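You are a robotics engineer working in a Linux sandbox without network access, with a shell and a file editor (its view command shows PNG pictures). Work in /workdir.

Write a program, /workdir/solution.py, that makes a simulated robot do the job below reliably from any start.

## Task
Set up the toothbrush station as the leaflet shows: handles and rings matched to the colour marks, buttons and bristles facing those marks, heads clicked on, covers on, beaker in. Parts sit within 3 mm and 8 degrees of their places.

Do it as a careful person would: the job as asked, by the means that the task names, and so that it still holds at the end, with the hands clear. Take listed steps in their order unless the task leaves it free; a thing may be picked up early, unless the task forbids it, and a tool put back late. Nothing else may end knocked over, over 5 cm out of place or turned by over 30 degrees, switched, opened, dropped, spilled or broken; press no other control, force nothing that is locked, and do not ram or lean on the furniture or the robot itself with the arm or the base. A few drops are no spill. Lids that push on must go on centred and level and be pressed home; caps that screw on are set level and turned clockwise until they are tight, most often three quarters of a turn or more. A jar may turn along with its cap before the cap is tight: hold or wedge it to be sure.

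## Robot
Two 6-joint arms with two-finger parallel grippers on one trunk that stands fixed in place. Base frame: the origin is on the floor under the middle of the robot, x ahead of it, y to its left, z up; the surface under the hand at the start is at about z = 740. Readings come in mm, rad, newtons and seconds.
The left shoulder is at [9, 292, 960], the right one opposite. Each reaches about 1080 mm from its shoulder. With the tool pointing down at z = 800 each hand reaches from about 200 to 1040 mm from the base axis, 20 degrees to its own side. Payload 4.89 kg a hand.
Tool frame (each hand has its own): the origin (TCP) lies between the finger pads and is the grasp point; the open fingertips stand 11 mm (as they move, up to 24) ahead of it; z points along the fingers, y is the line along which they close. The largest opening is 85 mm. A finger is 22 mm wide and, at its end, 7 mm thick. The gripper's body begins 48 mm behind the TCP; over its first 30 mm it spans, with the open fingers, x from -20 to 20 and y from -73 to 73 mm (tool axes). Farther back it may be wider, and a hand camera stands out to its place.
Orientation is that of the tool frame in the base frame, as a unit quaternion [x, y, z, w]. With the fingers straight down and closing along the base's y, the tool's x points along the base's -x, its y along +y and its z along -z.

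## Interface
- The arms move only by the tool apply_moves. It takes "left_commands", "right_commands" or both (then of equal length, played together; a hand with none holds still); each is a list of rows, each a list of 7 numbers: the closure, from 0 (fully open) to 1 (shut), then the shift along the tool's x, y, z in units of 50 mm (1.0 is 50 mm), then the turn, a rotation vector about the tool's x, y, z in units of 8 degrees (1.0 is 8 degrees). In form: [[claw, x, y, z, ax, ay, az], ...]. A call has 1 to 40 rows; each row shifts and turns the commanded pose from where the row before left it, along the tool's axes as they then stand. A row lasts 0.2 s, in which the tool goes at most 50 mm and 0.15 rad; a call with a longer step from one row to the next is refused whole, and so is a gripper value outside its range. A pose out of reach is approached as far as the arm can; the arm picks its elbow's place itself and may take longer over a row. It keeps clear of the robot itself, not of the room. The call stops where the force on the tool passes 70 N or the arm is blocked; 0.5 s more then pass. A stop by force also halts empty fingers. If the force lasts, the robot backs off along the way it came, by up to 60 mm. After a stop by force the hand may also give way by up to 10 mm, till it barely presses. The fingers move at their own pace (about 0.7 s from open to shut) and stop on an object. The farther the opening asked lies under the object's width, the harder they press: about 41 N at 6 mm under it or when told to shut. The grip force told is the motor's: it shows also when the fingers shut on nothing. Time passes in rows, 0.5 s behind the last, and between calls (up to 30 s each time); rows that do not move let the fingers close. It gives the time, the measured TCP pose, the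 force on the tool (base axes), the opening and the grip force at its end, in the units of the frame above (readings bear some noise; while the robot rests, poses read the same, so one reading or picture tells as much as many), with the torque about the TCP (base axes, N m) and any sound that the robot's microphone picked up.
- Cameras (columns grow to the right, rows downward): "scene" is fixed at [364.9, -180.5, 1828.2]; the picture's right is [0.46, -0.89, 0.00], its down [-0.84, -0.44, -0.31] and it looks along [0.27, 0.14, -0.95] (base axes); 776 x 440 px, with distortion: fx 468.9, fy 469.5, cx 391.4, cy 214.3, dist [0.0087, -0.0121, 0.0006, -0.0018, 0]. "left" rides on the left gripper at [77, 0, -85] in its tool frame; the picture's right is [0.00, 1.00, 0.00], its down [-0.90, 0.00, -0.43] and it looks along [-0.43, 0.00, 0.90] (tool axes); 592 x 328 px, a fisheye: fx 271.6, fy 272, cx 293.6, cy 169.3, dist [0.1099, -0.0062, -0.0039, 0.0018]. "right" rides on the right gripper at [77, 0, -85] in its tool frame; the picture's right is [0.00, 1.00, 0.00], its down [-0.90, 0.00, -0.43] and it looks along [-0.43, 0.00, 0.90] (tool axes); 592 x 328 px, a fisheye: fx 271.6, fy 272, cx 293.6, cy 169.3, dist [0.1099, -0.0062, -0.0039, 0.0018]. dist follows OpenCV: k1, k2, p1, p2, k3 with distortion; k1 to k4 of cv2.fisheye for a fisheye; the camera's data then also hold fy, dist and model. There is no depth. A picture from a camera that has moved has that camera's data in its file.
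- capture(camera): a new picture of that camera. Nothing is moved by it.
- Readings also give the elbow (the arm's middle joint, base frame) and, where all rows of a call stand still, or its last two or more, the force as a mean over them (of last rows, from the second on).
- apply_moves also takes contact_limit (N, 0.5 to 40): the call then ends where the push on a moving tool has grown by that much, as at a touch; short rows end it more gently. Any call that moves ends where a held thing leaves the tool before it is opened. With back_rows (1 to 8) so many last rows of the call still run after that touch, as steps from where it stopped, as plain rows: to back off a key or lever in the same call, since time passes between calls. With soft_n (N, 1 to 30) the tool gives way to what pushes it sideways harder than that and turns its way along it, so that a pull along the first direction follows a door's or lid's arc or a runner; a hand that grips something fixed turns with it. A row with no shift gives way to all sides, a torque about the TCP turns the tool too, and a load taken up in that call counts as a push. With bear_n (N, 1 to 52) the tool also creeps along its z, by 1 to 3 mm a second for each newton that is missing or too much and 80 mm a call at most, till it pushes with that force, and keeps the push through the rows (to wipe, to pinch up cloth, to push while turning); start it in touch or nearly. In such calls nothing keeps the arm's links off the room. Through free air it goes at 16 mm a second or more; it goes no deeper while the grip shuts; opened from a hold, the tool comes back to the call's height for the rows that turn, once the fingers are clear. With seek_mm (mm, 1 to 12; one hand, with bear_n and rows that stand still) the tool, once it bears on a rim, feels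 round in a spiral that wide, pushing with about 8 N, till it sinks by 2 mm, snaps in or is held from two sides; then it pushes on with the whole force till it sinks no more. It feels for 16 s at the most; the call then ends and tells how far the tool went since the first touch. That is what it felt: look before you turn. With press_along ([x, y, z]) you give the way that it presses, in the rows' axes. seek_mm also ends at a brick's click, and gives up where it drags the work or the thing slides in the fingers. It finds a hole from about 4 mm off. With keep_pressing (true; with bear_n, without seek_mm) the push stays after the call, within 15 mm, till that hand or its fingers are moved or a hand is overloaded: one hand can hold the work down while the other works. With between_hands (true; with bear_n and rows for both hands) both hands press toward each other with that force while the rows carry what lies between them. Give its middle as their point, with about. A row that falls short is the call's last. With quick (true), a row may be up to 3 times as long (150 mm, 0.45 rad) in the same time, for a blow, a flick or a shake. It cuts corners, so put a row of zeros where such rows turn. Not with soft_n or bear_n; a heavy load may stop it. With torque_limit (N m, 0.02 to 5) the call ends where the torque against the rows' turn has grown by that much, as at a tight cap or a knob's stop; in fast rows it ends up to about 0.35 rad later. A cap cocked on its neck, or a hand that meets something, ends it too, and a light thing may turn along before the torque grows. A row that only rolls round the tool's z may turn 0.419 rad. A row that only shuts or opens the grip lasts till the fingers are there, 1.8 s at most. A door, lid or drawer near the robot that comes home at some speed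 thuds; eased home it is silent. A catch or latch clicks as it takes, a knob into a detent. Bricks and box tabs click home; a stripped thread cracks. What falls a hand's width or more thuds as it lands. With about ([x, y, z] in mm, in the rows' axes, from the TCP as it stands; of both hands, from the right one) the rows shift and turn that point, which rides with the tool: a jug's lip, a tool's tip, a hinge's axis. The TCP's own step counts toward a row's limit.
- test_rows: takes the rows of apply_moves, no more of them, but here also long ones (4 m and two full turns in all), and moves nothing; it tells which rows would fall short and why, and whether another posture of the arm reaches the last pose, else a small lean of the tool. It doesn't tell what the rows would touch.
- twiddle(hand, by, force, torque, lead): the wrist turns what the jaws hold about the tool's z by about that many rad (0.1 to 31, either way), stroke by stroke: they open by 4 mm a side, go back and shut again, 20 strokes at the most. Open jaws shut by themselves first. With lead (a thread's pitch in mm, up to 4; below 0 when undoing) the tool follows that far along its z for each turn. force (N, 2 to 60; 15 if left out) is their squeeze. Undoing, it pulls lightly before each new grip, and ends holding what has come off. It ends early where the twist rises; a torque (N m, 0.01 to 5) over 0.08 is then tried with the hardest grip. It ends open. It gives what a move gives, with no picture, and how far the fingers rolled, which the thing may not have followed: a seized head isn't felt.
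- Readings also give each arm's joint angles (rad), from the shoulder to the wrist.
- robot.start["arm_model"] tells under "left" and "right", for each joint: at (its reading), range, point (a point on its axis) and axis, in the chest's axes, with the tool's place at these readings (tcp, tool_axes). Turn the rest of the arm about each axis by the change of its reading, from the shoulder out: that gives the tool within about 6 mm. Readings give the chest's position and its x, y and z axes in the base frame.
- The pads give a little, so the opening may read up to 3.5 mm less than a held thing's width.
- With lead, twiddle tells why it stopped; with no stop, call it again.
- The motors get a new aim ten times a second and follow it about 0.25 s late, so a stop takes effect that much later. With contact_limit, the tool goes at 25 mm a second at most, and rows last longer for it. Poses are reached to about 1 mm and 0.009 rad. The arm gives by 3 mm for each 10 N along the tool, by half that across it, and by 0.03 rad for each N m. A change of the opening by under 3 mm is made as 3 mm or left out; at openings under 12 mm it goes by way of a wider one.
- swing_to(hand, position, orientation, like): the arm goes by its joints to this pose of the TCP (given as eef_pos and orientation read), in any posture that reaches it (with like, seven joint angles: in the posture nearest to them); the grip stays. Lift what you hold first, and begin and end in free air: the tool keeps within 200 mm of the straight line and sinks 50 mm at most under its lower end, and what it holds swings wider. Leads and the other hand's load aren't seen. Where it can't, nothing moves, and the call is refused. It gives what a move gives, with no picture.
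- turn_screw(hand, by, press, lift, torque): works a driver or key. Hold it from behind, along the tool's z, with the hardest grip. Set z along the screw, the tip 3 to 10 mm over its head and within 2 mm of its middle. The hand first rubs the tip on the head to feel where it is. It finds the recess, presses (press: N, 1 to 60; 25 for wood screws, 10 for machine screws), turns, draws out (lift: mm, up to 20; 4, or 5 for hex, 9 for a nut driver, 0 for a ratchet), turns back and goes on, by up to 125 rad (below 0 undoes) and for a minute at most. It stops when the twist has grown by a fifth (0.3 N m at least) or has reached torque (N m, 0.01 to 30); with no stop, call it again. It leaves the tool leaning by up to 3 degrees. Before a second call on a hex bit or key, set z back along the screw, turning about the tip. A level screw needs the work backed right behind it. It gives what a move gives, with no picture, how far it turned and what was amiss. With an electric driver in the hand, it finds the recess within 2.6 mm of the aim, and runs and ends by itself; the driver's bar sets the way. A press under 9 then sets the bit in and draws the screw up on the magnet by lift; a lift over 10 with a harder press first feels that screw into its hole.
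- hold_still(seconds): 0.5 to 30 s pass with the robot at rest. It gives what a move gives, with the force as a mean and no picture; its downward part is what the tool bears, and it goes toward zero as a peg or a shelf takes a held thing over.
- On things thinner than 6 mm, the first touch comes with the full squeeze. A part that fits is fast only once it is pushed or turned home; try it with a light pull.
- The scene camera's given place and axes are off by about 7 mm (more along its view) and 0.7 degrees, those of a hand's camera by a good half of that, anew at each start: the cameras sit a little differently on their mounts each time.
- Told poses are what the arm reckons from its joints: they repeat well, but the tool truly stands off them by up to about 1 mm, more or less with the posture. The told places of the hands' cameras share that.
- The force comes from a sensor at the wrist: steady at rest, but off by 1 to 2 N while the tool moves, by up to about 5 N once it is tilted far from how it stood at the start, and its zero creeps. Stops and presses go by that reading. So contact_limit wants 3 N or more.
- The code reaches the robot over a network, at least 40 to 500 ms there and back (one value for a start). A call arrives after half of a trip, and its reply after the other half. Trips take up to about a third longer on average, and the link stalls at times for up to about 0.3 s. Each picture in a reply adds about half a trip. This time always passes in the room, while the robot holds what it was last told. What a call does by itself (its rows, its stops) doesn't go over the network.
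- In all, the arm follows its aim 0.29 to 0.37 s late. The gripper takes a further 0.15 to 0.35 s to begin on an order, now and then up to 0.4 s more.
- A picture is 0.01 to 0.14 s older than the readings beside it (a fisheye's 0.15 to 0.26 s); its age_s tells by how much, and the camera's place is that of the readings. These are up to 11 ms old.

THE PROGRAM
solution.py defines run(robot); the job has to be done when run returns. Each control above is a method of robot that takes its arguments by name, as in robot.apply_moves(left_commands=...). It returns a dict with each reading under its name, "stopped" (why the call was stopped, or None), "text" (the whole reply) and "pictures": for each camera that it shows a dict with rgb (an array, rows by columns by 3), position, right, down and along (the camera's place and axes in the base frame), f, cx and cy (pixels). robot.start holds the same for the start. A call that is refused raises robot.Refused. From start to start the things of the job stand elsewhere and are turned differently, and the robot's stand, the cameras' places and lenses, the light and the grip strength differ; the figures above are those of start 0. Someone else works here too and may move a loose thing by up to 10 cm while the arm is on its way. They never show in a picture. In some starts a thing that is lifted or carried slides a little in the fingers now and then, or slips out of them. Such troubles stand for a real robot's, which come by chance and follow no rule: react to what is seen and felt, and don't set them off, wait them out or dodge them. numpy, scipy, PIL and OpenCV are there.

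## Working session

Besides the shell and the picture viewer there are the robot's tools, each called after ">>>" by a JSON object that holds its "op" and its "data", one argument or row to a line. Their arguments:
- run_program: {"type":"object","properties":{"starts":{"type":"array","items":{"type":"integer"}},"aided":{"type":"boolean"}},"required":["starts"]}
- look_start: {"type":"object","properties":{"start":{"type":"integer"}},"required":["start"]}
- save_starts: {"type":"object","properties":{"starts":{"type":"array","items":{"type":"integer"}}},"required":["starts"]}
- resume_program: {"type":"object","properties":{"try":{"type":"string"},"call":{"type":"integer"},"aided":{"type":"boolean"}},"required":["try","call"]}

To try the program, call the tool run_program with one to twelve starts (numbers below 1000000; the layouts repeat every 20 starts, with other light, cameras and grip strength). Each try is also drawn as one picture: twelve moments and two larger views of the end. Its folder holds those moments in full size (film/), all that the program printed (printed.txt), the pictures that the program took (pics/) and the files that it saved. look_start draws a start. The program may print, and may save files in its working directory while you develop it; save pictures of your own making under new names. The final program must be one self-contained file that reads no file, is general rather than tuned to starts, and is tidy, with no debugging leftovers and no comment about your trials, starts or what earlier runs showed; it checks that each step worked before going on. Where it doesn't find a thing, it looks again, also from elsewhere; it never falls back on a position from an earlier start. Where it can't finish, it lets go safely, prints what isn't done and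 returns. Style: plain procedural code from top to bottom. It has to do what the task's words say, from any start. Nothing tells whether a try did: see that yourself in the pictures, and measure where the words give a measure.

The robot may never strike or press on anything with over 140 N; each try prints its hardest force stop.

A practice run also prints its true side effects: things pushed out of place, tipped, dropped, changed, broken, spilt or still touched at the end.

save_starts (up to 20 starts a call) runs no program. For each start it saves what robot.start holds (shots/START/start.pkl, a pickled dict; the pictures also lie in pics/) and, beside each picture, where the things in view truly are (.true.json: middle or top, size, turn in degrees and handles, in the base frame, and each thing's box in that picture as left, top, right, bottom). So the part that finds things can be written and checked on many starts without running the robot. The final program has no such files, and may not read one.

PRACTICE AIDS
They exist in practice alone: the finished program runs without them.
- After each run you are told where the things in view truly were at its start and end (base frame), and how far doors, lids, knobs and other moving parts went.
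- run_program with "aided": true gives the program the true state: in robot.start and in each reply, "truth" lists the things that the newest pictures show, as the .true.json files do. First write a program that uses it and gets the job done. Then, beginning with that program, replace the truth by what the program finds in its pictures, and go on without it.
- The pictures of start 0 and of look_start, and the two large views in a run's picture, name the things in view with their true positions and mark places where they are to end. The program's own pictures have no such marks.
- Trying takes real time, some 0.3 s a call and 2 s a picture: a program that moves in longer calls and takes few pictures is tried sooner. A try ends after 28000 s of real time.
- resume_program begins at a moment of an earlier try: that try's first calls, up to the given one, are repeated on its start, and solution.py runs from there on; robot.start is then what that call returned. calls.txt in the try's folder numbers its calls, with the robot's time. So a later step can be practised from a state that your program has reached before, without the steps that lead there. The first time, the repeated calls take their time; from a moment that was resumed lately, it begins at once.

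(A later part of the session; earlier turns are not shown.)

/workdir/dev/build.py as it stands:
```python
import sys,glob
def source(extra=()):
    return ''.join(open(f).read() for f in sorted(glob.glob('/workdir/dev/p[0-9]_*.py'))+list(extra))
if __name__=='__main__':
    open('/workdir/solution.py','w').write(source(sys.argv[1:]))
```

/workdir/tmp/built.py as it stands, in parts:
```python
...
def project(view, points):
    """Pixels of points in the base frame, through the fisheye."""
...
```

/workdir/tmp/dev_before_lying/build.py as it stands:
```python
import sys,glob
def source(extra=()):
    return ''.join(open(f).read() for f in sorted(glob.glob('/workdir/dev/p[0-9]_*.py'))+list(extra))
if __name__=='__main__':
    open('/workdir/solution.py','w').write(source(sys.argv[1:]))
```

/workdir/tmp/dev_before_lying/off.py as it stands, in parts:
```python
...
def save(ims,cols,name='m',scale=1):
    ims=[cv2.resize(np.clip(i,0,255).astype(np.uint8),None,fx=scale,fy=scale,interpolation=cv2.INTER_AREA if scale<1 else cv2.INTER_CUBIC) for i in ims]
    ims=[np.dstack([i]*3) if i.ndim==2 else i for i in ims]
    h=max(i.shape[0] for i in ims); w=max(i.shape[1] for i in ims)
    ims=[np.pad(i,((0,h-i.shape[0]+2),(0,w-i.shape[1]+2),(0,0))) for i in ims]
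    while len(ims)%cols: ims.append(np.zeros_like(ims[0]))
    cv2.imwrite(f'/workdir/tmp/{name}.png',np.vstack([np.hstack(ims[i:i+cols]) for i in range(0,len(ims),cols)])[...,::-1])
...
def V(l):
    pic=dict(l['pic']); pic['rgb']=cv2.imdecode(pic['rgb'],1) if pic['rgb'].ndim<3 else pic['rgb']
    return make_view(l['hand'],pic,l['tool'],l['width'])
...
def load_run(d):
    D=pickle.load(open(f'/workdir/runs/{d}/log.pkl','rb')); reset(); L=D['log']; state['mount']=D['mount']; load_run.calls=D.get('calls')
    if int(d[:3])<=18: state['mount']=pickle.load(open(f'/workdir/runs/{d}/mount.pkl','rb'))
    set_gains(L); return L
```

View /workdir/tmp/m.png

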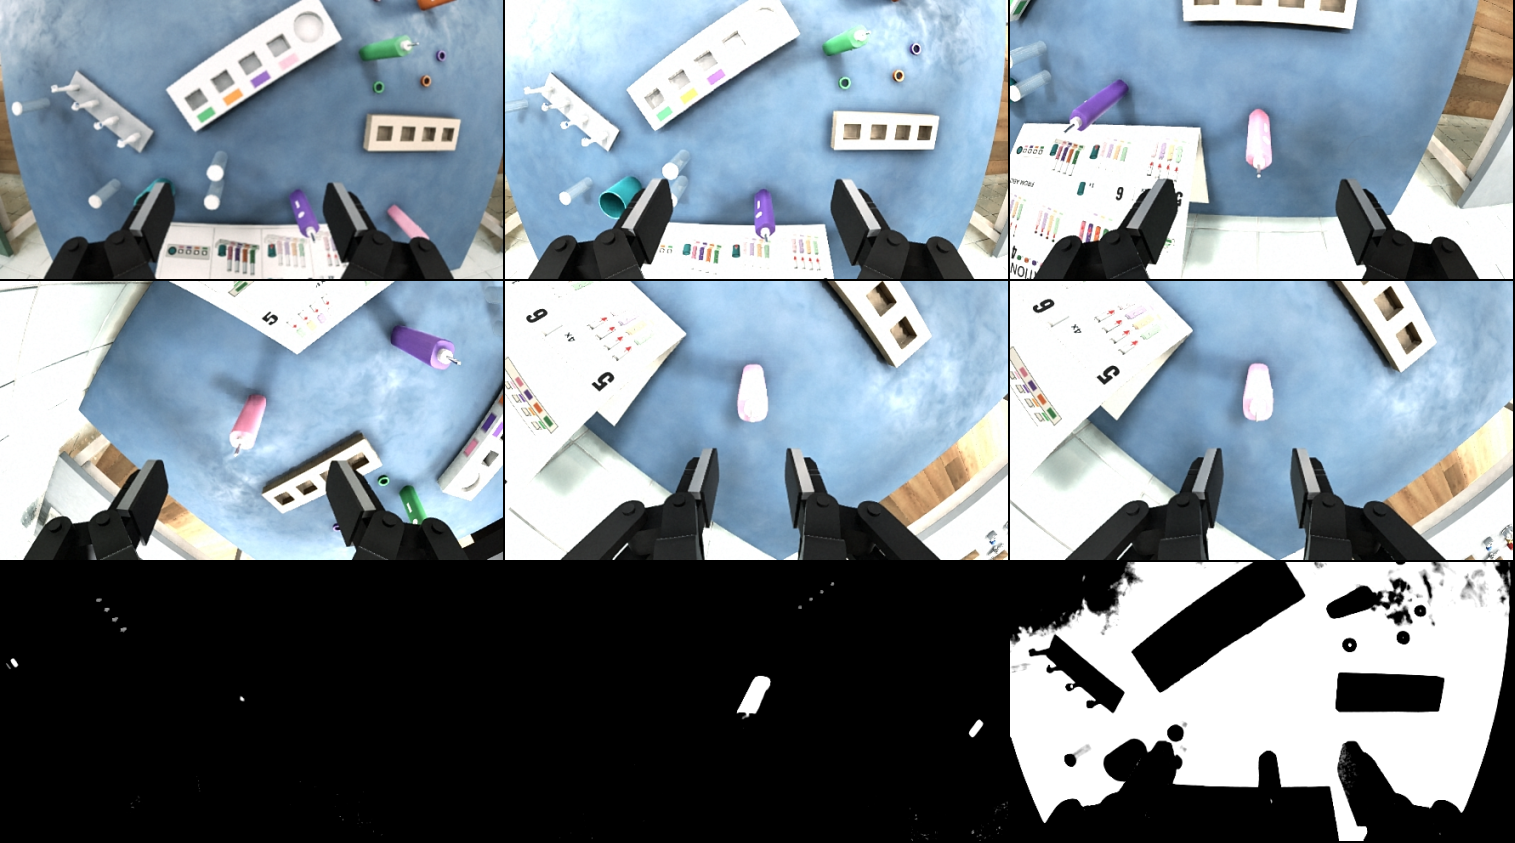

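```bash
cd /workdir && python3 - <<'E'
import pickle,numpy as np
D=pickle.load(open('runs/025_start47/log.pkl','rb')); last=None
for i,l in enumerate(D['log'][:380]):
    for t in l['truth'] or []:
        if 'cover' in t['name'] and t['centre'][0]>880 and t['centre'][1]>-20 and t['centre'][2]<800:
            if last is None or np.linalg.norm(np.array(t['centre'])-last[1])>1.5: print('prev seen',last and last[0],'-> #',i,'call',l['call'],l['tag'],t['centre'],t['tilt'])
            last=(i,np.array(t['centre']))
E
grep -n -A26 "cover slot . call 873" runs/025_start46/out.txt | sed -E 's/ +/ /g' | cut -c1-170 | grep -v "held #" ; cat > tmp/f3.py <<'E'
exec(open('/workdir/dev/off.py').read())
ims=[]
for r,idx,c in (('025_start47',(372,374,376),(943,38,753)),('025_start42',(382,388,400),(673,-34,787))):
    L=load_run(r)
    for i in idx:
        v=V(L[i]); p=project(v,np.array([c],float))[0]; M=np.array([[3,0,250-3*p[0]],[0,3,170-3*p[1]]])
        ims.append(cv2.warpAffine(v['rgb'],M,(500,340),flags=cv2.INTER_CUBIC))
save(ims,3)
E
python3 tmp/f3.py
```

```text
prev seen None -> # 0 call 3 survey [913.0, 106.0, 782.0] 0
prev seen 218 -> # 219 call 514 check_up_on [943.0, 38.0, 753.0] 90
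prev seen 219 -> # 219 call 514 check_up_on [913.0, 106.0, 782.0] 0
prev seen 219 -> # 220 call 516 check_up_on [943.0, 38.0, 753.0] 90
prev seen 220 -> # 220 call 516 check_up_on [913.0, 106.0, 782.0] 0
prev seen 220 -> # 221 call 518 check_up_on [943.0, 38.0, 753.0] 90
prev seen 221 -> # 221 call 518 check_up_on [913.0, 106.0, 782.0] 0
prev seen 221 -> # 222 call 521 pick_up [943.0, 38.0, 753.0] 90
prev seen 222 -> # 222 call 521 pick_up [913.0, 106.0, 782.0] 0
prev seen 222 -> # 223 call 523 pick_up [943.0, 38.0, 753.0] 90
prev seen 223 -> # 223 call 523 pick_up [913.0, 106.0, 782.0] 0
prev seen 223 -> # 224 call 525 pick_up [943.0, 38.0, 753.0] 90
prev seen 224 -> # 224 call 525 pick_up [913.0, 106.0, 782.0] 0
prev seen 224 -> # 225 call 527 pick_up [943.0, 38.0, 753.0] 90
prev seen 225 -> # 225 call 527 pick_up [913.0, 106.0, 782.0] 0
prev seen 225 -> # 226 call 530 bring_over [943.0, 38.0, 753.0] 90
prev seen 226 -> # 226 call 530 bring_over [913.0, 106.0, 782.0] 0
prev seen 226 -> # 227 call 532 bring_over [943.0, 38.0, 753.0] 90
prev seen 227 -> # 227 call 532 bring_over [913.0, 106.0, 782.0] 0
prev seen 227 -> # 228 call 534 bring_over [943.0, 38.0, 753.0] 90
prev seen 228 -> # 228 call 534 bring_over [913.0, 106.0, 782.0] 0
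prev seen 228 -> # 229 call 537 feel_down [943.0, 38.0, 753.0] 90
prev seen 229 -> # 229 call 537 feel_down [913.0, 106.0, 782.0] 0
prev seen 229 -> # 230 call 541 inspect [943.0, 38.0, 753.0] 90
prev seen 230 -> # 230 call 541 inspect [913.0, 106.0, 782.0] 0
prev seen 230 -> # 231 call 543 inspect [943.0, 38.0, 753.0] 90
prev seen 231 -> # 231 call 543 inspect [913.0, 106.0, 782.0] 0
prev seen 231 -> # 232 call 545 inspect [943.0, 38.0, 753.0] 90
prev seen 232 -> # 232 call 545 inspect [913.0, 106.0, 782.0] 0
prev seen 232 -> # 233 call 548 inspect [943.0, 38.0, 753.0] 90
prev seen 233 -> # 233 call 548 inspect [913.0, 106.0, 782.0] 0
prev seen 233 -> # 234 call 550 inspect [943.0, 38.0, 753.0] 90
prev seen 234 -> # 234 call 550 inspect [913.0, 106.0, 782.0] 0
prev seen 234 -> # 235 call 552 check_up_on [943.0, 38.0, 753.0] 90
prev seen 235 -> # 235 call 552 check_up_on [913.0, 106.0, 782.0] 0
prev seen 235 -> # 236 call 554 check_up_on [943.0, 38.0, 753.0] 90
prev seen 236 -> # 236 call 554 check_up_on [913.0, 106.0, 782.0] 0
prev seen 236 -> # 237 call 556 check_up_on [943.0, 38.0, 753.0] 90
prev seen 237 -> # 237 call 556 check_up_on [913.0, 106.0, 782.0] 0
prev seen 237 -> # 238 call 559 pick_up [943.0, 38.0, 753.0] 90
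prev seen 238 -> # 238 call 559 pick_up [913.0, 106.0, 782.0] 0
prev seen 238 -> # 239 call 561 pick_up [943.0, 38.0, 753.0] 90
prev seen 239 -> # 239 call 561 pick_up [913.0, 106.0, 782.0] 0
prev seen 239 -> # 240 call 563 pick_up [943.0, 38.0, 753.0] 90
prev seen 240 -> # 240 call 563 pick_up [913.0, 106.0, 782.0] 0
prev seen 240 -> # 241 call 565 pick_up [943.0, 38.0, 753.0] 90
prev seen 241 -> # 241 call 565 pick_up [913.0, 106.0, 782.0] 0
prev seen 241 -> # 242 call 568 bring_over [943.0, 38.0, 753.0] 90
prev seen 242 -> # 242 call 568 bring_over [913.0, 106.0, 782.0] 0
prev seen 242 -> # 243 call 570 bring_over [943.0, 38.0, 753.0] 90
prev seen 243 -> # 243 call 570 bring_over [913.0, 106.0, 782.0] 0
prev seen 243 -> # 244 call 572 bring_over [943.0, 38.0, 753.0] 90
prev seen 244 -> # 244 call 572 bring_over [913.0, 106.0, 782.0] 0
prev seen 244 -> # 245 call 575 feel_down [943.0, 38.0, 753.0] 90
prev seen 245 -> # 245 call 575 feel_down [913.0, 106.0, 782.0] 0
prev seen 245 -> # 246 call 578 inspect [943.0, 38.0, 753.0] 90
prev seen 246 -> # 246 call 578 inspect [913.0, 106.0, 782.0] 0
prev seen 246 -> # 247 call 580 inspect [943.0, 38.0, 753.0] 90
prev seen 247 -> # 247 call 580 inspect [913.0, 106.0, 782.0] 0
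prev seen 247 -> # 248 call 582 inspect [943.0, 38.0, 753.0] 90
prev seen 248 -> # 248 call 582 inspect [913.0, 106.0, 782.0] 0
prev seen 248 -> # 249 call 585 inspect [943.0, 38.0, 753.0] 90
prev seen 249 -> # 249 call 585 inspect [913.0, 106.0, 782.0] 0
prev seen 249 -> # 250 call 587 inspect [943.0, 38.0, 753.0] 90
prev seen 250 -> # 250 call 587 inspect [913.0, 106.0, 782.0] 0
prev seen 250 -> # 251 call 589 look_again [943.0, 38.0, 753.0] 90
prev seen 251 -> # 251 call 589 look_again [913.0, 106.0, 782.0] 0
prev seen 251 -> # 252 call 591 look_again [943.0, 38.0, 753.0] 90
prev seen 252 -> # 252 call 591 look_again [913.0, 106.0, 782.0] 0
prev seen 252 -> # 253 call 593 look_again [943.0, 38.0, 753.0] 90
prev seen 253 -> # 253 call 593 look_again [913.0, 106.0, 782.0] 0
prev seen 253 -> # 254 call 595 look_again [943.0, 38.0, 753.0] 90
prev seen 254 -> # 254 call 595 look_again [913.0, 106.0, 782.0] 0
prev seen 254 -> # 255 call 597 look_again [943.0, 38.0, 753.0] 90
prev seen 255 -> # 255 call 597 look_again [913.0, 106.0, 782.0] 0
prev seen 255 -> # 256 call 599 look_again [943.0, 38.0, 753.0] 90
prev seen 256 -> # 256 call 599 look_again [913.0, 106.0, 782.0] 0
prev seen 256 -> # 257 call 603 look_again [943.0, 38.0, 753.0] 90
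prev seen 257 -> # 257 call 603 look_again [913.0, 106.0, 782.0] 0
prev seen 257 -> # 258 call 605 look_again [943.0, 38.0, 753.0] 90
prev seen 258 -> # 258 call 605 look_again [913.0, 106.0, 782.0] 0
prev seen 258 -> # 259 call 607 look_again [943.0, 38.0, 753.0] 90
prev seen 259 -> # 259 call 607 look_again [913.0, 106.0, 782.0] 0
prev seen 259 -> # 260 call 609 look_again [943.0, 38.0, 753.0] 90
prev seen 260 -> # 260 call 609 look_again [913.0, 106.0, 782.0] 0
prev seen 260 -> # 261 call 611 look_again [943.0, 38.0, 753.0] 90
prev seen 261 -> # 261 call 611 look_again [913.0, 106.0, 782.0] 0
prev seen 261 -> # 262 call 613 look_again [943.0, 38.0, 753.0] 90
prev seen 262 -> # 262 call 613 look_again [913.0, 106.0, 782.0] 0
prev seen 262 -> # 263 call 616 check_up_on [943.0, 38.0, 753.0] 90
prev seen 263 -> # 263 call 616 check_up_on [913.0, 106.0, 782.0] 0
prev seen 263 -> # 264 call 618 check_up_on [943.0, 38.0, 753.0] 90
prev seen 264 -> # 264 call 618 check_up_on [913.0, 106.0, 782.0] 0
prev seen 264 -> # 265 call 620 check_up_on [943.0, 38.0, 753.0] 90
prev seen 265 -> # 265 call 620 check_up_on [913.0, 106.0, 782.0] 0
prev seen 265 -> # 266 call 623 pick_up [943.0, 38.0, 753.0] 90
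prev seen 266 -> # 266 call 623 pick_up [913.0, 106.0, 782.0] 0
prev seen 266 -> # 267 call 625 pick_up [943.0, 38.0, 753.0] 90
prev seen 267 -> # 267 call 625 pick_up [913.0, 106.0, 782.0] 0
prev seen 267 -> # 268 call 627 pick_up [943.0, 38.0, 753.0] 90
prev seen 268 -> # 268 call 627 pick_up [913.0, 106.0, 782.0] 0
prev seen 268 -> # 269 call 629 pick_up [943.0, 38.0, 753.0] 90
prev seen 269 -> # 269 call 629 pick_up [913.0, 106.0, 782.0] 0
prev seen 269 -> # 270 call 631 put_down [943.0, 38.0, 753.0] 90
prev seen 270 -> # 270 call 631 put_down [913.0, 106.0, 782.0] 0
prev seen 270 -> # 271 call 637 check_up_on [943.0, 38.0, 753.0] 90
prev seen 271 -> # 271 call 637 check_up_on [913.0, 106.0, 782.0] 0
prev seen 271 -> # 272 call 639 check_up_on [943.0, 38.0, 753.0] 90
prev seen 272 -> # 272 call 639 check_up_on [913.0, 106.0, 782.0] 0
prev seen 272 -> # 273 call 641 check_up_on [943.0, 38.0, 753.0] 90
prev seen 273 -> # 273 call 641 check_up_on [913.0, 106.0, 782.0] 0
prev seen 273 -> # 274 call 644 pick_up [943.0, 38.0, 753.0] 90
prev seen 274 -> # 274 call 644 pick_up [913.0, 106.0, 782.0] 0
prev seen 274 -> # 275 call 646 pick_up [943.0, 38.0, 753.0] 90
prev seen 275 -> # 275 call 646 pick_up [913.0, 106.0, 782.0] 0
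prev seen 275 -> # 276 call 648 pick_up [943.0, 38.0, 753.0] 90
prev seen 276 -> # 276 call 648 pick_up [913.0, 106.0, 782.0] 0
prev seen 276 -> # 277 call 650 pick_up [943.0, 38.0, 753.0] 90
prev seen 277 -> # 277 call 650 pick_up [913.0, 106.0, 782.0] 0
prev seen 277 -> # 278 call 652 put_down [943.0, 38.0, 753.0] 90
prev seen 278 -> # 278 call 652 put_down [913.0, 106.0, 782.0] 0
prev seen 278 -> # 279 call 659 check_up_on [943.0, 38.0, 753.0] 90
prev seen 279 -> # 279 call 659 check_up_on [913.0, 106.0, 782.0] 0
prev seen 279 -> # 280 call 661 check_up_on [943.0, 38.0, 753.0] 90
prev seen 280 -> # 280 call 661 check_up_on [913.0, 106.0, 782.0] 0
prev seen 280 -> # 281 call 663 check_up_on [943.0, 38.0, 753.0] 90
prev seen 281 -> # 281 call 663 check_up_on [913.0, 106.0, 782.0] 0
prev seen 281 -> # 282 call 666 pick_up [943.0, 38.0, 753.0] 90
prev seen 282 -> # 282 call 666 pick_up [913.0, 106.0, 782.0] 0
prev seen 282 -> # 283 call 668 pick_up [943.0, 38.0, 753.0] 90
prev seen 283 -> # 283 call 668 pick_up [913.0, 106.0, 782.0] 0
prev seen 283 -> # 284 call 670 pick_up [943.0, 38.0, 753.0] 90
prev seen 284 -> # 284 call 670 pick_up [913.0, 106.0, 782.0] 0
prev seen 284 -> # 285 call 672 pick_up [943.0, 38.0, 753.0] 90
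prev seen 285 -> # 285 call 672 pick_up [913.0, 106.0, 782.0] 0
prev seen 285 -> # 286 call 675 bring_over [943.0, 38.0, 753.0] 90
prev seen 286 -> # 286 call 675 bring_over [913.0, 106.0, 782.0] 0
prev seen 286 -> # 287 call 677 bring_over [943.0, 38.0, 753.0] 90
prev seen 287 -> # 287 call 677 bring_over [913.0, 106.0, 782.0] 0
prev seen 287 -> # 288 call 679 bring_over [943.0, 38.0, 753.0] 90
prev seen 288 -> # 288 call 679 bring_over [913.0, 106.0, 782.0] 0
prev seen 288 -> # 289 call 682 feel_down [943.0, 38.0, 753.0] 90
prev seen 289 -> # 289 call 682 feel_down [913.0, 106.0, 782.0] 0
prev seen 289 -> # 290 call 686 inspect [943.0, 38.0, 753.0] 90
prev seen 290 -> # 290 call 686 inspect [913.0, 106.0, 782.0] 0
prev seen 290 -> # 291 call 688 inspect [943.0, 38.0, 753.0] 90
prev seen 291 -> # 291 call 688 inspect [913.0, 106.0, 782.0] 0
prev seen 291 -> # 292 call 690 inspect [943.0, 38.0, 753.0] 90
prev seen 292 -> # 292 call 690 inspect [913.0, 106.0, 782.0] 0
prev seen 292 -> # 293 call 693 inspect [943.0, 38.0, 753.0] 90
prev seen 293 -> # 293 call 693 inspect [913.0, 106.0, 782.0] 0
prev seen 293 -> # 294 call 695 inspect [943.0, 38.0, 753.0] 90
prev seen 294 -> # 294 call 695 inspect [913.0, 106.0, 782.0] 0
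prev seen 294 -> # 295 call 699 check_up_on [943.0, 38.0, 753.0] 90
prev seen 295 -> # 295 call 699 check_up_on [913.0, 106.0, 782.0] 0
prev seen 295 -> # 296 call 701 check_up_on [943.0, 38.0, 753.0] 90
prev seen 296 -> # 296 call 701 check_up_on [913.0, 106.0, 782.0] 0
prev seen 296 -> # 297 call 703 check_up_on [943.0, 38.0, 753.0] 90
prev seen 297 -> # 297 call 703 check_up_on [913.0, 106.0, 782.0] 0
prev seen 297 -> # 298 call 706 pick_up [943.0, 38.0, 753.0] 90
prev seen 298 -> # 298 call 706 pick_up [913.0, 106.0, 782.0] 0
prev seen 298 -> # 299 call 708 pick_up [943.0, 38.0, 753.0] 90
prev seen 299 -> # 299 call 708 pick_up [913.0, 106.0, 782.0] 0
prev seen 299 -> # 300 call 710 pick_up [943.0, 38.0, 753.0] 90
prev seen 300 -> # 300 call 710 pick_up [913.0, 106.0, 782.0] 0
prev seen 300 -> # 301 call 712 pick_up [943.0, 38.0, 753.0] 90
prev seen 301 -> # 301 call 712 pick_up [913.0, 106.0, 782.0] 0
prev seen 301 -> # 302 call 714 put_down [943.0, 38.0, 753.0] 90
prev seen 302 -> # 302 call 714 put_down [913.0, 106.0, 782.0] 0
prev seen 302 -> # 303 call 721 check_up_on [943.0, 38.0, 753.0] 90
prev seen 303 -> # 303 call 721 check_up_on [913.0, 106.0, 782.0] 0
prev seen 303 -> # 304 call 723 check_up_on [943.0, 38.0, 753.0] 90
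prev seen 304 -> # 304 call 723 check_up_on [913.0, 106.0, 782.0] 0
prev seen 304 -> # 305 call 725 check_up_on [943.0, 38.0, 753.0] 90
prev seen 305 -> # 305 call 725 check_up_on [913.0, 106.0, 782.0] 0
prev seen 305 -> # 306 call 728 pick_up [943.0, 38.0, 753.0] 90
prev seen 306 -> # 306 call 728 pick_up [913.0, 106.0, 782.0] 0
prev seen 306 -> # 307 call 730 pick_up [943.0, 38.0, 753.0] 90
prev seen 307 -> # 307 call 730 pick_up [913.0, 106.0, 782.0] 0
prev seen 307 -> # 308 call 732 pick_up [943.0, 38.0, 753.0] 90
prev seen 308 -> # 308 call 732 pick_up [913.0, 106.0, 782.0] 0
prev seen 308 -> # 309 call 734 pick_up [943.0, 38.0, 753.0] 90
prev seen 309 -> # 309 call 734 pick_up [913.0, 106.0, 782.0] 0
prev seen 309 -> # 310 call 737 inspect [943.0, 38.0, 753.0] 90
prev seen 310 -> # 310 call 737 inspect [913.0, 106.0, 782.0] 0
prev seen 310 -> # 311 call 739 inspect [943.0, 38.0, 753.0] 90
prev seen 311 -> # 311 call 739 inspect [913.0, 106.0, 782.0] 0
prev seen 311 -> # 312 call 741 inspect [943.0, 38.0, 753.0] 90
prev seen 312 -> # 312 call 741 inspect [913.0, 106.0, 782.0] 0
prev seen 312 -> # 313 call 744 inspect [943.0, 38.0, 753.0] 90
prev seen 313 -> # 313 call 744 inspect [913.0, 106.0, 782.0] 0
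prev seen 313 -> # 314 call 746 inspect [943.0, 38.0, 753.0] 90
prev seen 314 -> # 314 call 746 inspect [913.0, 106.0, 782.0] 0
prev seen 314 -> # 315 call 748 check_up_on [943.0, 38.0, 753.0] 90
prev seen 315 -> # 315 call 748 check_up_on [913.0, 106.0, 782.0] 0
prev seen 315 -> # 316 call 750 check_up_on [943.0, 38.0, 753.0] 90
prev seen 316 -> # 316 call 750 check_up_on [913.0, 106.0, 782.0] 0
prev seen 316 -> # 317 call 752 check_up_on [943.0, 38.0, 753.0] 90
prev seen 317 -> # 317 call 752 check_up_on [913.0, 106.0, 782.0] 0
prev seen 317 -> # 318 call 755 pick_up [943.0, 38.0, 753.0] 90
prev seen 318 -> # 318 call 755 pick_up [913.0, 106.0, 782.0] 0
prev seen 318 -> # 319 call 757 pick_up [943.0, 38.0, 753.0] 90
prev seen 319 -> # 319 call 757 pick_up [913.0, 106.0, 782.0] 0
prev seen 319 -> # 320 call 759 pick_up [943.0, 38.0, 753.0] 90
prev seen 320 -> # 320 call 759 pick_up [913.0, 106.0, 782.0] 0
prev seen 320 -> # 321 call 762 pick_up [943.0, 38.0, 753.0] 90
prev seen 321 -> # 321 call 762 pick_up [913.0, 106.0, 782.0] 0
prev seen 321 -> # 322 call 766 bring_over [943.0, 38.0, 753.0] 90
prev seen 322 -> # 322 call 766 bring_over [913.0, 106.0, 782.0] 0
prev seen 322 -> # 323 call 768 bring_over [943.0, 38.0, 753.0] 90
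prev seen 323 -> # 323 call 768 bring_over [913.0, 106.0, 782.0] 0
prev seen 323 -> # 324 call 770 bring_over [943.0, 38.0, 753.0] 90
prev seen 324 -> # 324 call 770 bring_over [913.0, 106.0, 782.0] 0
prev seen 324 -> # 325 call 773 feel_down [943.0, 38.0, 753.0] 90
prev seen 325 -> # 325 call 773 feel_down [913.0, 106.0, 782.0] 0
prev seen 325 -> # 326 call 776 inspect [943.0, 38.0, 753.0] 90
prev seen 326 -> # 326 call 776 inspect [913.0, 106.0, 782.0] 0
prev seen 326 -> # 327 call 778 inspect [943.0, 38.0, 753.0] 90
prev seen 327 -> # 327 call 778 inspect [913.0, 106.0, 782.0] 0
prev seen 327 -> # 328 call 780 inspect [943.0, 38.0, 753.0] 90
prev seen 328 -> # 328 call 780 inspect [913.0, 106.0, 782.0] 0
prev seen 328 -> # 329 call 783 inspect [943.0, 38.0, 753.0] 90
prev seen 329 -> # 329 call 783 inspect [913.0, 106.0, 782.0] 0
prev seen 329 -> # 330 call 785 inspect [943.0, 38.0, 753.0] 90
prev seen 330 -> # 330 call 785 inspect [913.0, 106.0, 782.0] 0
prev seen 330 -> # 331 call 787 check_up_on [943.0, 38.0, 753.0] 90
prev seen 331 -> # 331 call 787 check_up_on [913.0, 106.0, 782.0] 0
prev seen 331 -> # 332 call 789 check_up_on [943.0, 38.0, 753.0] 90
prev seen 332 -> # 332 call 789 check_up_on [913.0, 106.0, 782.0] 0
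prev seen 332 -> # 333 call 791 check_up_on [943.0, 38.0, 753.0] 90
prev seen 333 -> # 333 call 791 check_up_on [913.0, 106.0, 782.0] 0
prev seen 333 -> # 334 call 794 pick_up [943.0, 38.0, 753.0] 90
prev seen 334 -> # 334 call 794 pick_up [913.0, 106.0, 782.0] 0
prev seen 334 -> # 335 call 796 pick_up [943.0, 38.0, 753.0] 90
prev seen 335 -> # 335 call 796 pick_up [913.0, 106.0, 782.0] 0
prev seen 335 -> # 336 call 798 pick_up [943.0, 38.0, 753.0] 90
prev seen 336 -> # 336 call 798 pick_up [913.0, 106.0, 782.0] 0
prev seen 336 -> # 337 call 800 pick_up [943.0, 38.0, 753.0] 90
prev seen 337 -> # 337 call 800 pick_up [913.0, 106.0, 782.0] 0
prev seen 337 -> # 338 call 806 check_up_on [943.0, 38.0, 753.0] 90
prev seen 338 -> # 338 call 806 check_up_on [913.0, 106.0, 782.0] 0
prev seen 338 -> # 339 call 808 check_up_on [943.0, 38.0, 753.0] 90
prev seen 339 -> # 339 call 808 check_up_on [913.0, 106.0, 782.0] 0
prev seen 339 -> # 340 call 810 check_up_on [943.0, 38.0, 753.0] 90
prev seen 340 -> # 340 call 810 check_up_on [913.0, 106.0, 782.0] 0
prev seen 340 -> # 341 call 813 pick_up [943.0, 38.0, 753.0] 90
prev seen 341 -> # 341 call 813 pick_up [913.0, 106.0, 782.0] 0
prev seen 341 -> # 342 call 815 pick_up [943.0, 38.0, 753.0] 90
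prev seen 342 -> # 342 call 815 pick_up [913.0, 106.0, 782.0] 0
prev seen 342 -> # 343 call 817 pick_up [943.0, 38.0, 753.0] 90
prev seen 343 -> # 343 call 817 pick_up [913.0, 106.0, 782.0] 0
prev seen 343 -> # 344 call 819 pick_up [943.0, 38.0, 753.0] 90
prev seen 344 -> # 344 call 819 pick_up [913.0, 107.0, 782.0] 0
prev seen 344 -> # 345 call 822 bring_over [943.0, 38.0, 753.0] 90
174:== install cover slot 2 call 873 t 1984.90 [865.2 7.3 740. ] right 
175- check #367 3 err[0. 0.4 0. ] ag 0.58 
176- pick #371 [25.6 -0.1 70.4] w 26.10 23.40 err[0.3 1.1 0. ] [30, 180, 20] clear 26.54
177- goal [ 0.5 -0.2 0. ] base err[-0.5 -0.2 0. ] yaw-0
178- lowered #375 True 55.20 pecks 1
179- lowered #387 False 12.50 pecks 12
180- placed #392 [-1.2 2.7 13.2] twist -0.0 err[-2.8 -1.8 4.2] truetilt3
181- -> False home False
182-== install cover slot 2 call 958 t 2130.60 [607.2 -8.8 885.2] right 
183- check #395 3 err[-1.9 -0.2 4.2] truetilt3 ag 0.43 
184- pick #399 [ 1.3 0. 74.7] w 25.50 22.50 err[-2.3 -0.4 4.2] [0, 180, 0] clear 23.90
188- goal [-0.5 -0.1 0. ] base err[-1. -0.5 0. ] yaw-0
190- lowered #403 True 54.06 pecks 1
195- lowered #407 True 4.47 pecks 4
196- placed #412 [1. 0.7 0.7] twist -0.0 err[-0.4 0.1 0.7]
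197- -> True home True
198-== look_again #424 call 1035 missing []
199-== install cover slot 3 call 1035 t 2264.90 [ 859.2 -166.5 754.7] left LYING
200- check #427 3 err[ 0.8 -0.4 0.3] truetilt90 ag 0.52 
```

View /workdir/tmp/m.png

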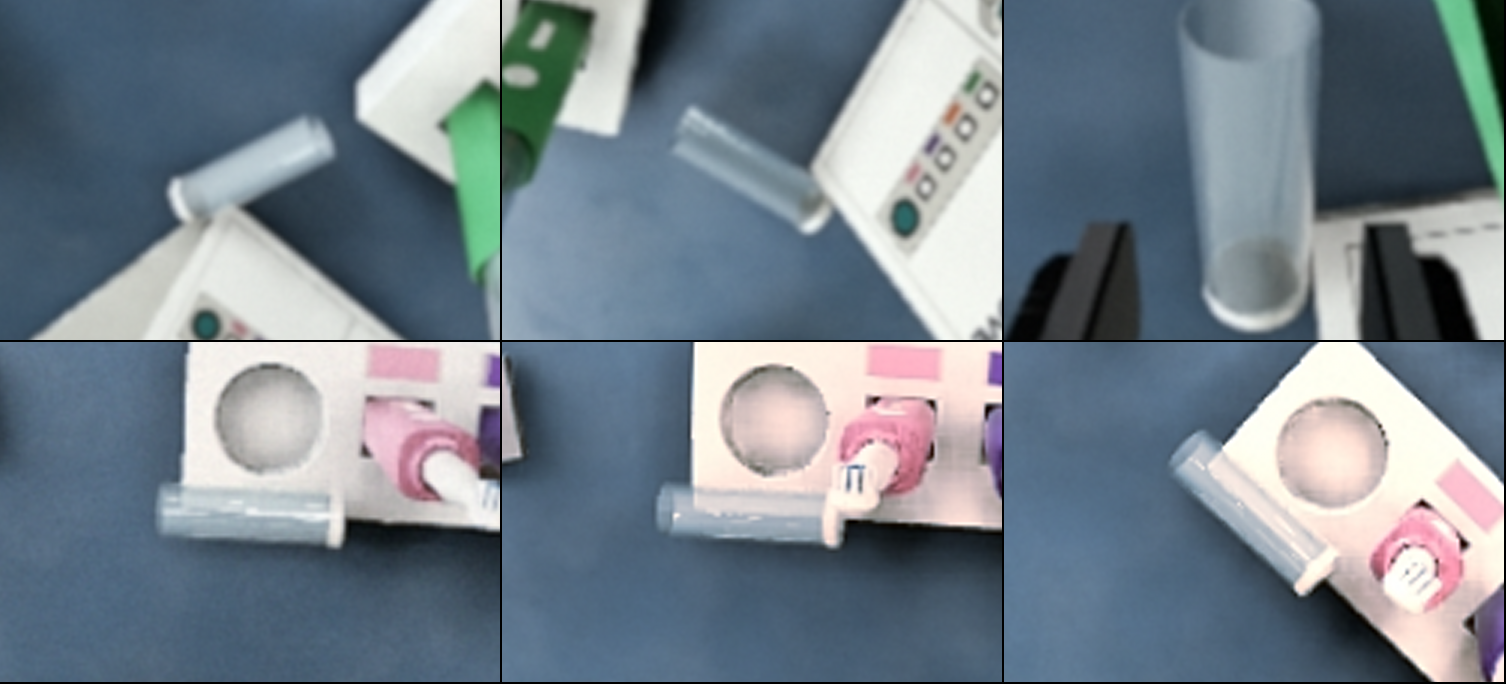

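```bash
cd /workdir && ls dev tmp | head -80 && wc -l dev/p*.py && cat dev/build.py && cat dev/dbg1.py
```

```text
dev:
build.py
cal20.pkl
cal20b.pkl
cal_start0.pkl
dbg0.py
dbg1.py
geo.py
lib0.py
lib1.py
mont.py
off.py
p1_motion.py
p2_camera.py
p3_shapes.py
p4_find.py
p5_plan.py
p6_look.py
p7_work.py
t_drop.py
t_head.py
t_key.py
t_slip.py

tmp:
a.py
a1.py
a2.py
a3.py
a4.py
a5.py
a6.py
a7.py
a8.py
b1.py
b2.py
b3.py
b4.py
b5.py
brief.py
built.py
c3.py
c4.py
c5.py
c6.py
c7.py
c8.py
c9.py
cal.py
cal0.pkl
crop.py
crop2.py
d1.py
d2.py
d3.py
dev_before_lying
ds.py
e1.py
e2.py
e3.py
e4.py
e5.py
e6.py
e7.py
e8.py
e9.py
f1.py
f2.py
f3.py
heads.pkl
ims0.pkl
ims1.pkl
inhand.py
m.png
m2.png
m40.png
m43.png
mount42.pkl
moved.py
o.txt
  180 dev/p1_motion.py
   89 dev/p2_camera.py
  238 dev/p3_shapes.py
  236 dev/p4_find.py
  196 dev/p5_plan.py
  246 dev/p6_look.py
  323 dev/p7_work.py
 1508 total
import sys,glob
def source(extra=()):
    return ''.join(open(f).read() for f in sorted(glob.glob('/workdir/dev/p[0-9]_*.py'))+list(extra))
if __name__=='__main__':
    open('/workdir/solution.py','w').write(source(sys.argv[1:]))


# ---- dev logging (not part of the final program)
import pickle, time, traceback
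LOG=[]; CALLS=[]; _f=open('out.txt','w'); CTX={'tag':'','truth':[],'calls':0}
np.set_printoptions(precision=1,suppress=True,linewidth=200)
def P(*a):
    _f.write(' '.join(('%.2f'%x if isinstance(x,(float,np.floating)) else str(x)) for x in a)+'\n'); _f.flush()
def nm(p): return p['kind']+(' '+p['colour'] if p['colour'] else '')
def vs_truth(part,pose,truth=None,axes=np.eye(3)):
    if not pose: return 'None'
    k=part['kind']; c=placed(pose,[0,-0.9 if k=='head' else 0,{'handle':74.5,'ring':4.5,'head':35,'cover':42,'beaker':41,'base':17}.get(k,0)])
    L=[t for t in (truth or CTX['truth'] or []) if ' '+k in t['name'] and (not part['colour'] or part['colour'] in t['name'])]
    if not L: return ''
    t=min(L,key=lambda t:np.linalg.norm(t['centre']-c)); d=c-t['centre']
    if np.linalg.norm(d)>30 and k=='head': return ''
    return 'err%s'%(d@axes)+(' yaw%+.0f'%wrap(yaw_of(pose[1])-t['yaw']) if k in('handle','head','base') and t['tilt']<30 else '')+(' truetilt%d'%t['tilt'] if t['tilt']>1 else '')
class Spy:
    def __init__(s,r): s.r=r; s.start=r.start; s.Refused=r.Refused
    def capture(s,**k):
        c=s.r.capture(**k); CTX['calls']+=1; CTX['truth']=c.get('truth'); h=k['camera']
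        pic=dict(c['pictures'][h]); pic['rgb']=cv2.imencode('.png',pic['rgb'])[1]
        LOG.append(dict(hand=h,tag=CTX['tag'],tool=tool_pose(h),pic=pic,truth=c.get('truth'),width=state['reading'][h+'_gripper_width'],call=CTX['calls'],t=state['reading']['clock'],F=state['reading'][h+'_ft_force'],M=state['reading'][h+'_moment'])); return c
    def apply_moves(s,**k):
        r=s.r.apply_moves(**k); CTX['calls']+=1; h='left' if 'left_commands' in k else 'right'
        CALLS.append((CTX['calls'],CTX['tag'],h,{q:v for q,v in k.items() if 'commands' not in q},{q:r.get(q) for q in ('clock','stopped','heard',h+'_eef_pos',h+'_orientation',h+'_ft_force',h+'_moment',h+'_gripper_width',h+'_gripper_force')}))
        if (r['stopped'] and 'as much as was asked' not in r['stopped']) or (r.get('heard') and CTX['tag']!='press'): P('      !! call',CTX['calls'],'t',r['clock'],CTX['tag'],np.array(r[h+'_eef_pos']),'F',np.array(r[h+'_ft_force']),'w',r[h+'_gripper_width'],(r['stopped'] or '')[:110],r.get('heard',''))
        return r
def spy(name,after=None,before=None):
    if name not in globals(): return
    f=globals()[name]
    def g(*a,**k):
        old=CTX['tag']; CTX['tag']=name if name not in('measure_held','measure_goal','measure_placed') else old
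        if before: before(*a,**k)
        r=f(*a,**k)
        if after: after(r,*a,**k)
        CTX['tag']=old; return r
    globals()[name]=g
def _held(r,view,part,held):
    LOG[-1].update(held=r,before=held,part=nm(part))
    tv=vs_truth(part,joined(view['tool'],r),None,view['tool'][1]); import re
    if abs(r[0]-held[0]).max()>1e-6 or any(abs(float(x))>2 for x in re.findall(r'-?\d+\.\d*',tv)): P('    held #%d'%(len(LOG)-1),r[0],'moved',(r[0]-held[0]),turn_of(r[1]@held[1].T),'ag',agreement([view],shaded(part['solid']),joined(view['tool'],r),.5),vs_truth(part,joined(view['tool'],r),None,view['tool'][1]),'tilt %.0f'%tilt_of(view['tool'][1]@r[1]),'w',view['opening'])
def _survey(r,robot):
    P('survey',r,'mount',state['mount']); TT=[t for l in LOG for t in l['truth'] or []]
    if TT: P('  ','; '.join(nm(t)+' '+vs_truth(t,t['pose'],TT) for t in state['things']))
    else: P('  missing',[nm(t) for t in state['things'] if not t['pose']])
def _inst(robot,part,slot,hand):
    P('== install',nm(part),'slot',slot,'call',CTX['calls'],'t',state['reading']['clock'],part['pose'][0],hand,'LYING' if is_lying(part['pose']) else '')
spy('survey',_survey)
spy('look_again',lambda r,robot,n:P('== look_again #%d'%(len(LOG)-1),'call',CTX['calls'],'missing',[nm(t) for t in state['things'] if not t['pose']]))
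spy('install',lambda r,robot,part,*a:P('   ->',bool(part['done']),'home',bool(part['home'])),_inst)
spy('check_up_on',lambda r,robot,hand,part:P('  check #%d'%(len(LOG)-1),len(r),r and vs_truth(part,part['pose']),'ag',r and agreement(r,part['solid'],part['pose'],1.2),'button %.1f'%button_seen(r,part['colour'],part['pose']) if r and part['kind']=='handle' else ''))
def _pick(r,robot,part,plan,*a):
    if r: LOG[-1].update(held=r,before=r,part=nm(part))
    P('  pick #%d'%(len(LOG)-1),r and r[0],'w',state['reading'][plan['hand']+'_gripper_width'],state['reading'][plan['hand']+'_gripper_force'],r and vs_truth(part,joined(tool_pose(plan['hand']),r)),[round(float(plan[k])) for k in('yaw','last yaw','pitch','along') if k in plan],'clear',plan['clearance'])
spy('pick_up',_pick)
spy('measure_held',_held)
spy('bring_over',lambda r,robot,part,plan,slot,held:P('    goal',r[0] and relative(place_for(part['kind'],slot),r[0])[0],'base',vs_truth(state['base'],state['base']['pose'])))
spy('feel_down',lambda r,robot,part,hand,goal,held,nme:P('  lowered #%d'%(len(LOG)-1),r[0],height_over(goal,hand,r[1]),'pecks',len(LOG)-CTX['n0']),lambda *a:CTX.update(n0=len(LOG)))
spy('press',lambda r,robot,hand,force:P('  press',force,r,'F',state['reading'][hand+'_ft_force'][2],'z',tool_pose(hand)[0][2]))
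spy('click_home')
spy('true_up',lambda r,*a:P('  true_up'))
spy('put_down',lambda r,robot,part,*a:P('  put_down #%d'%(len(LOG)-1),part['pose'] and part['pose'][0],part['pose'] and is_lying(part['pose']),'tooltilt %.0f'%tilt_of(tool_pose(a[0]['hand'])[1])))
spy('inspect',lambda r,robot,part,hand,goal:(LOG[-1].update(goal=goal,placed=r,name=nm(part)),P('  placed #%d'%(len(LOG)-1),r and relative(goal,r)[0],r and 'twist %.1f'%yaw_of(relative(goal,r)[1]),r and vs_truth(part,r))))
_run=run
def run(robot):
    t0=time.time()
    try: _run(Spy(robot))
    except Exception: P(traceback.format_exc())
    P('end t',state['reading']['clock'],'calls',CTX['calls'],'real',time.time()-t0,'cpu',time.process_time())
    pickle.dump(dict(log=LOG,calls=CALLS,mount=state['mount']),open('log.pkl','wb'))
```

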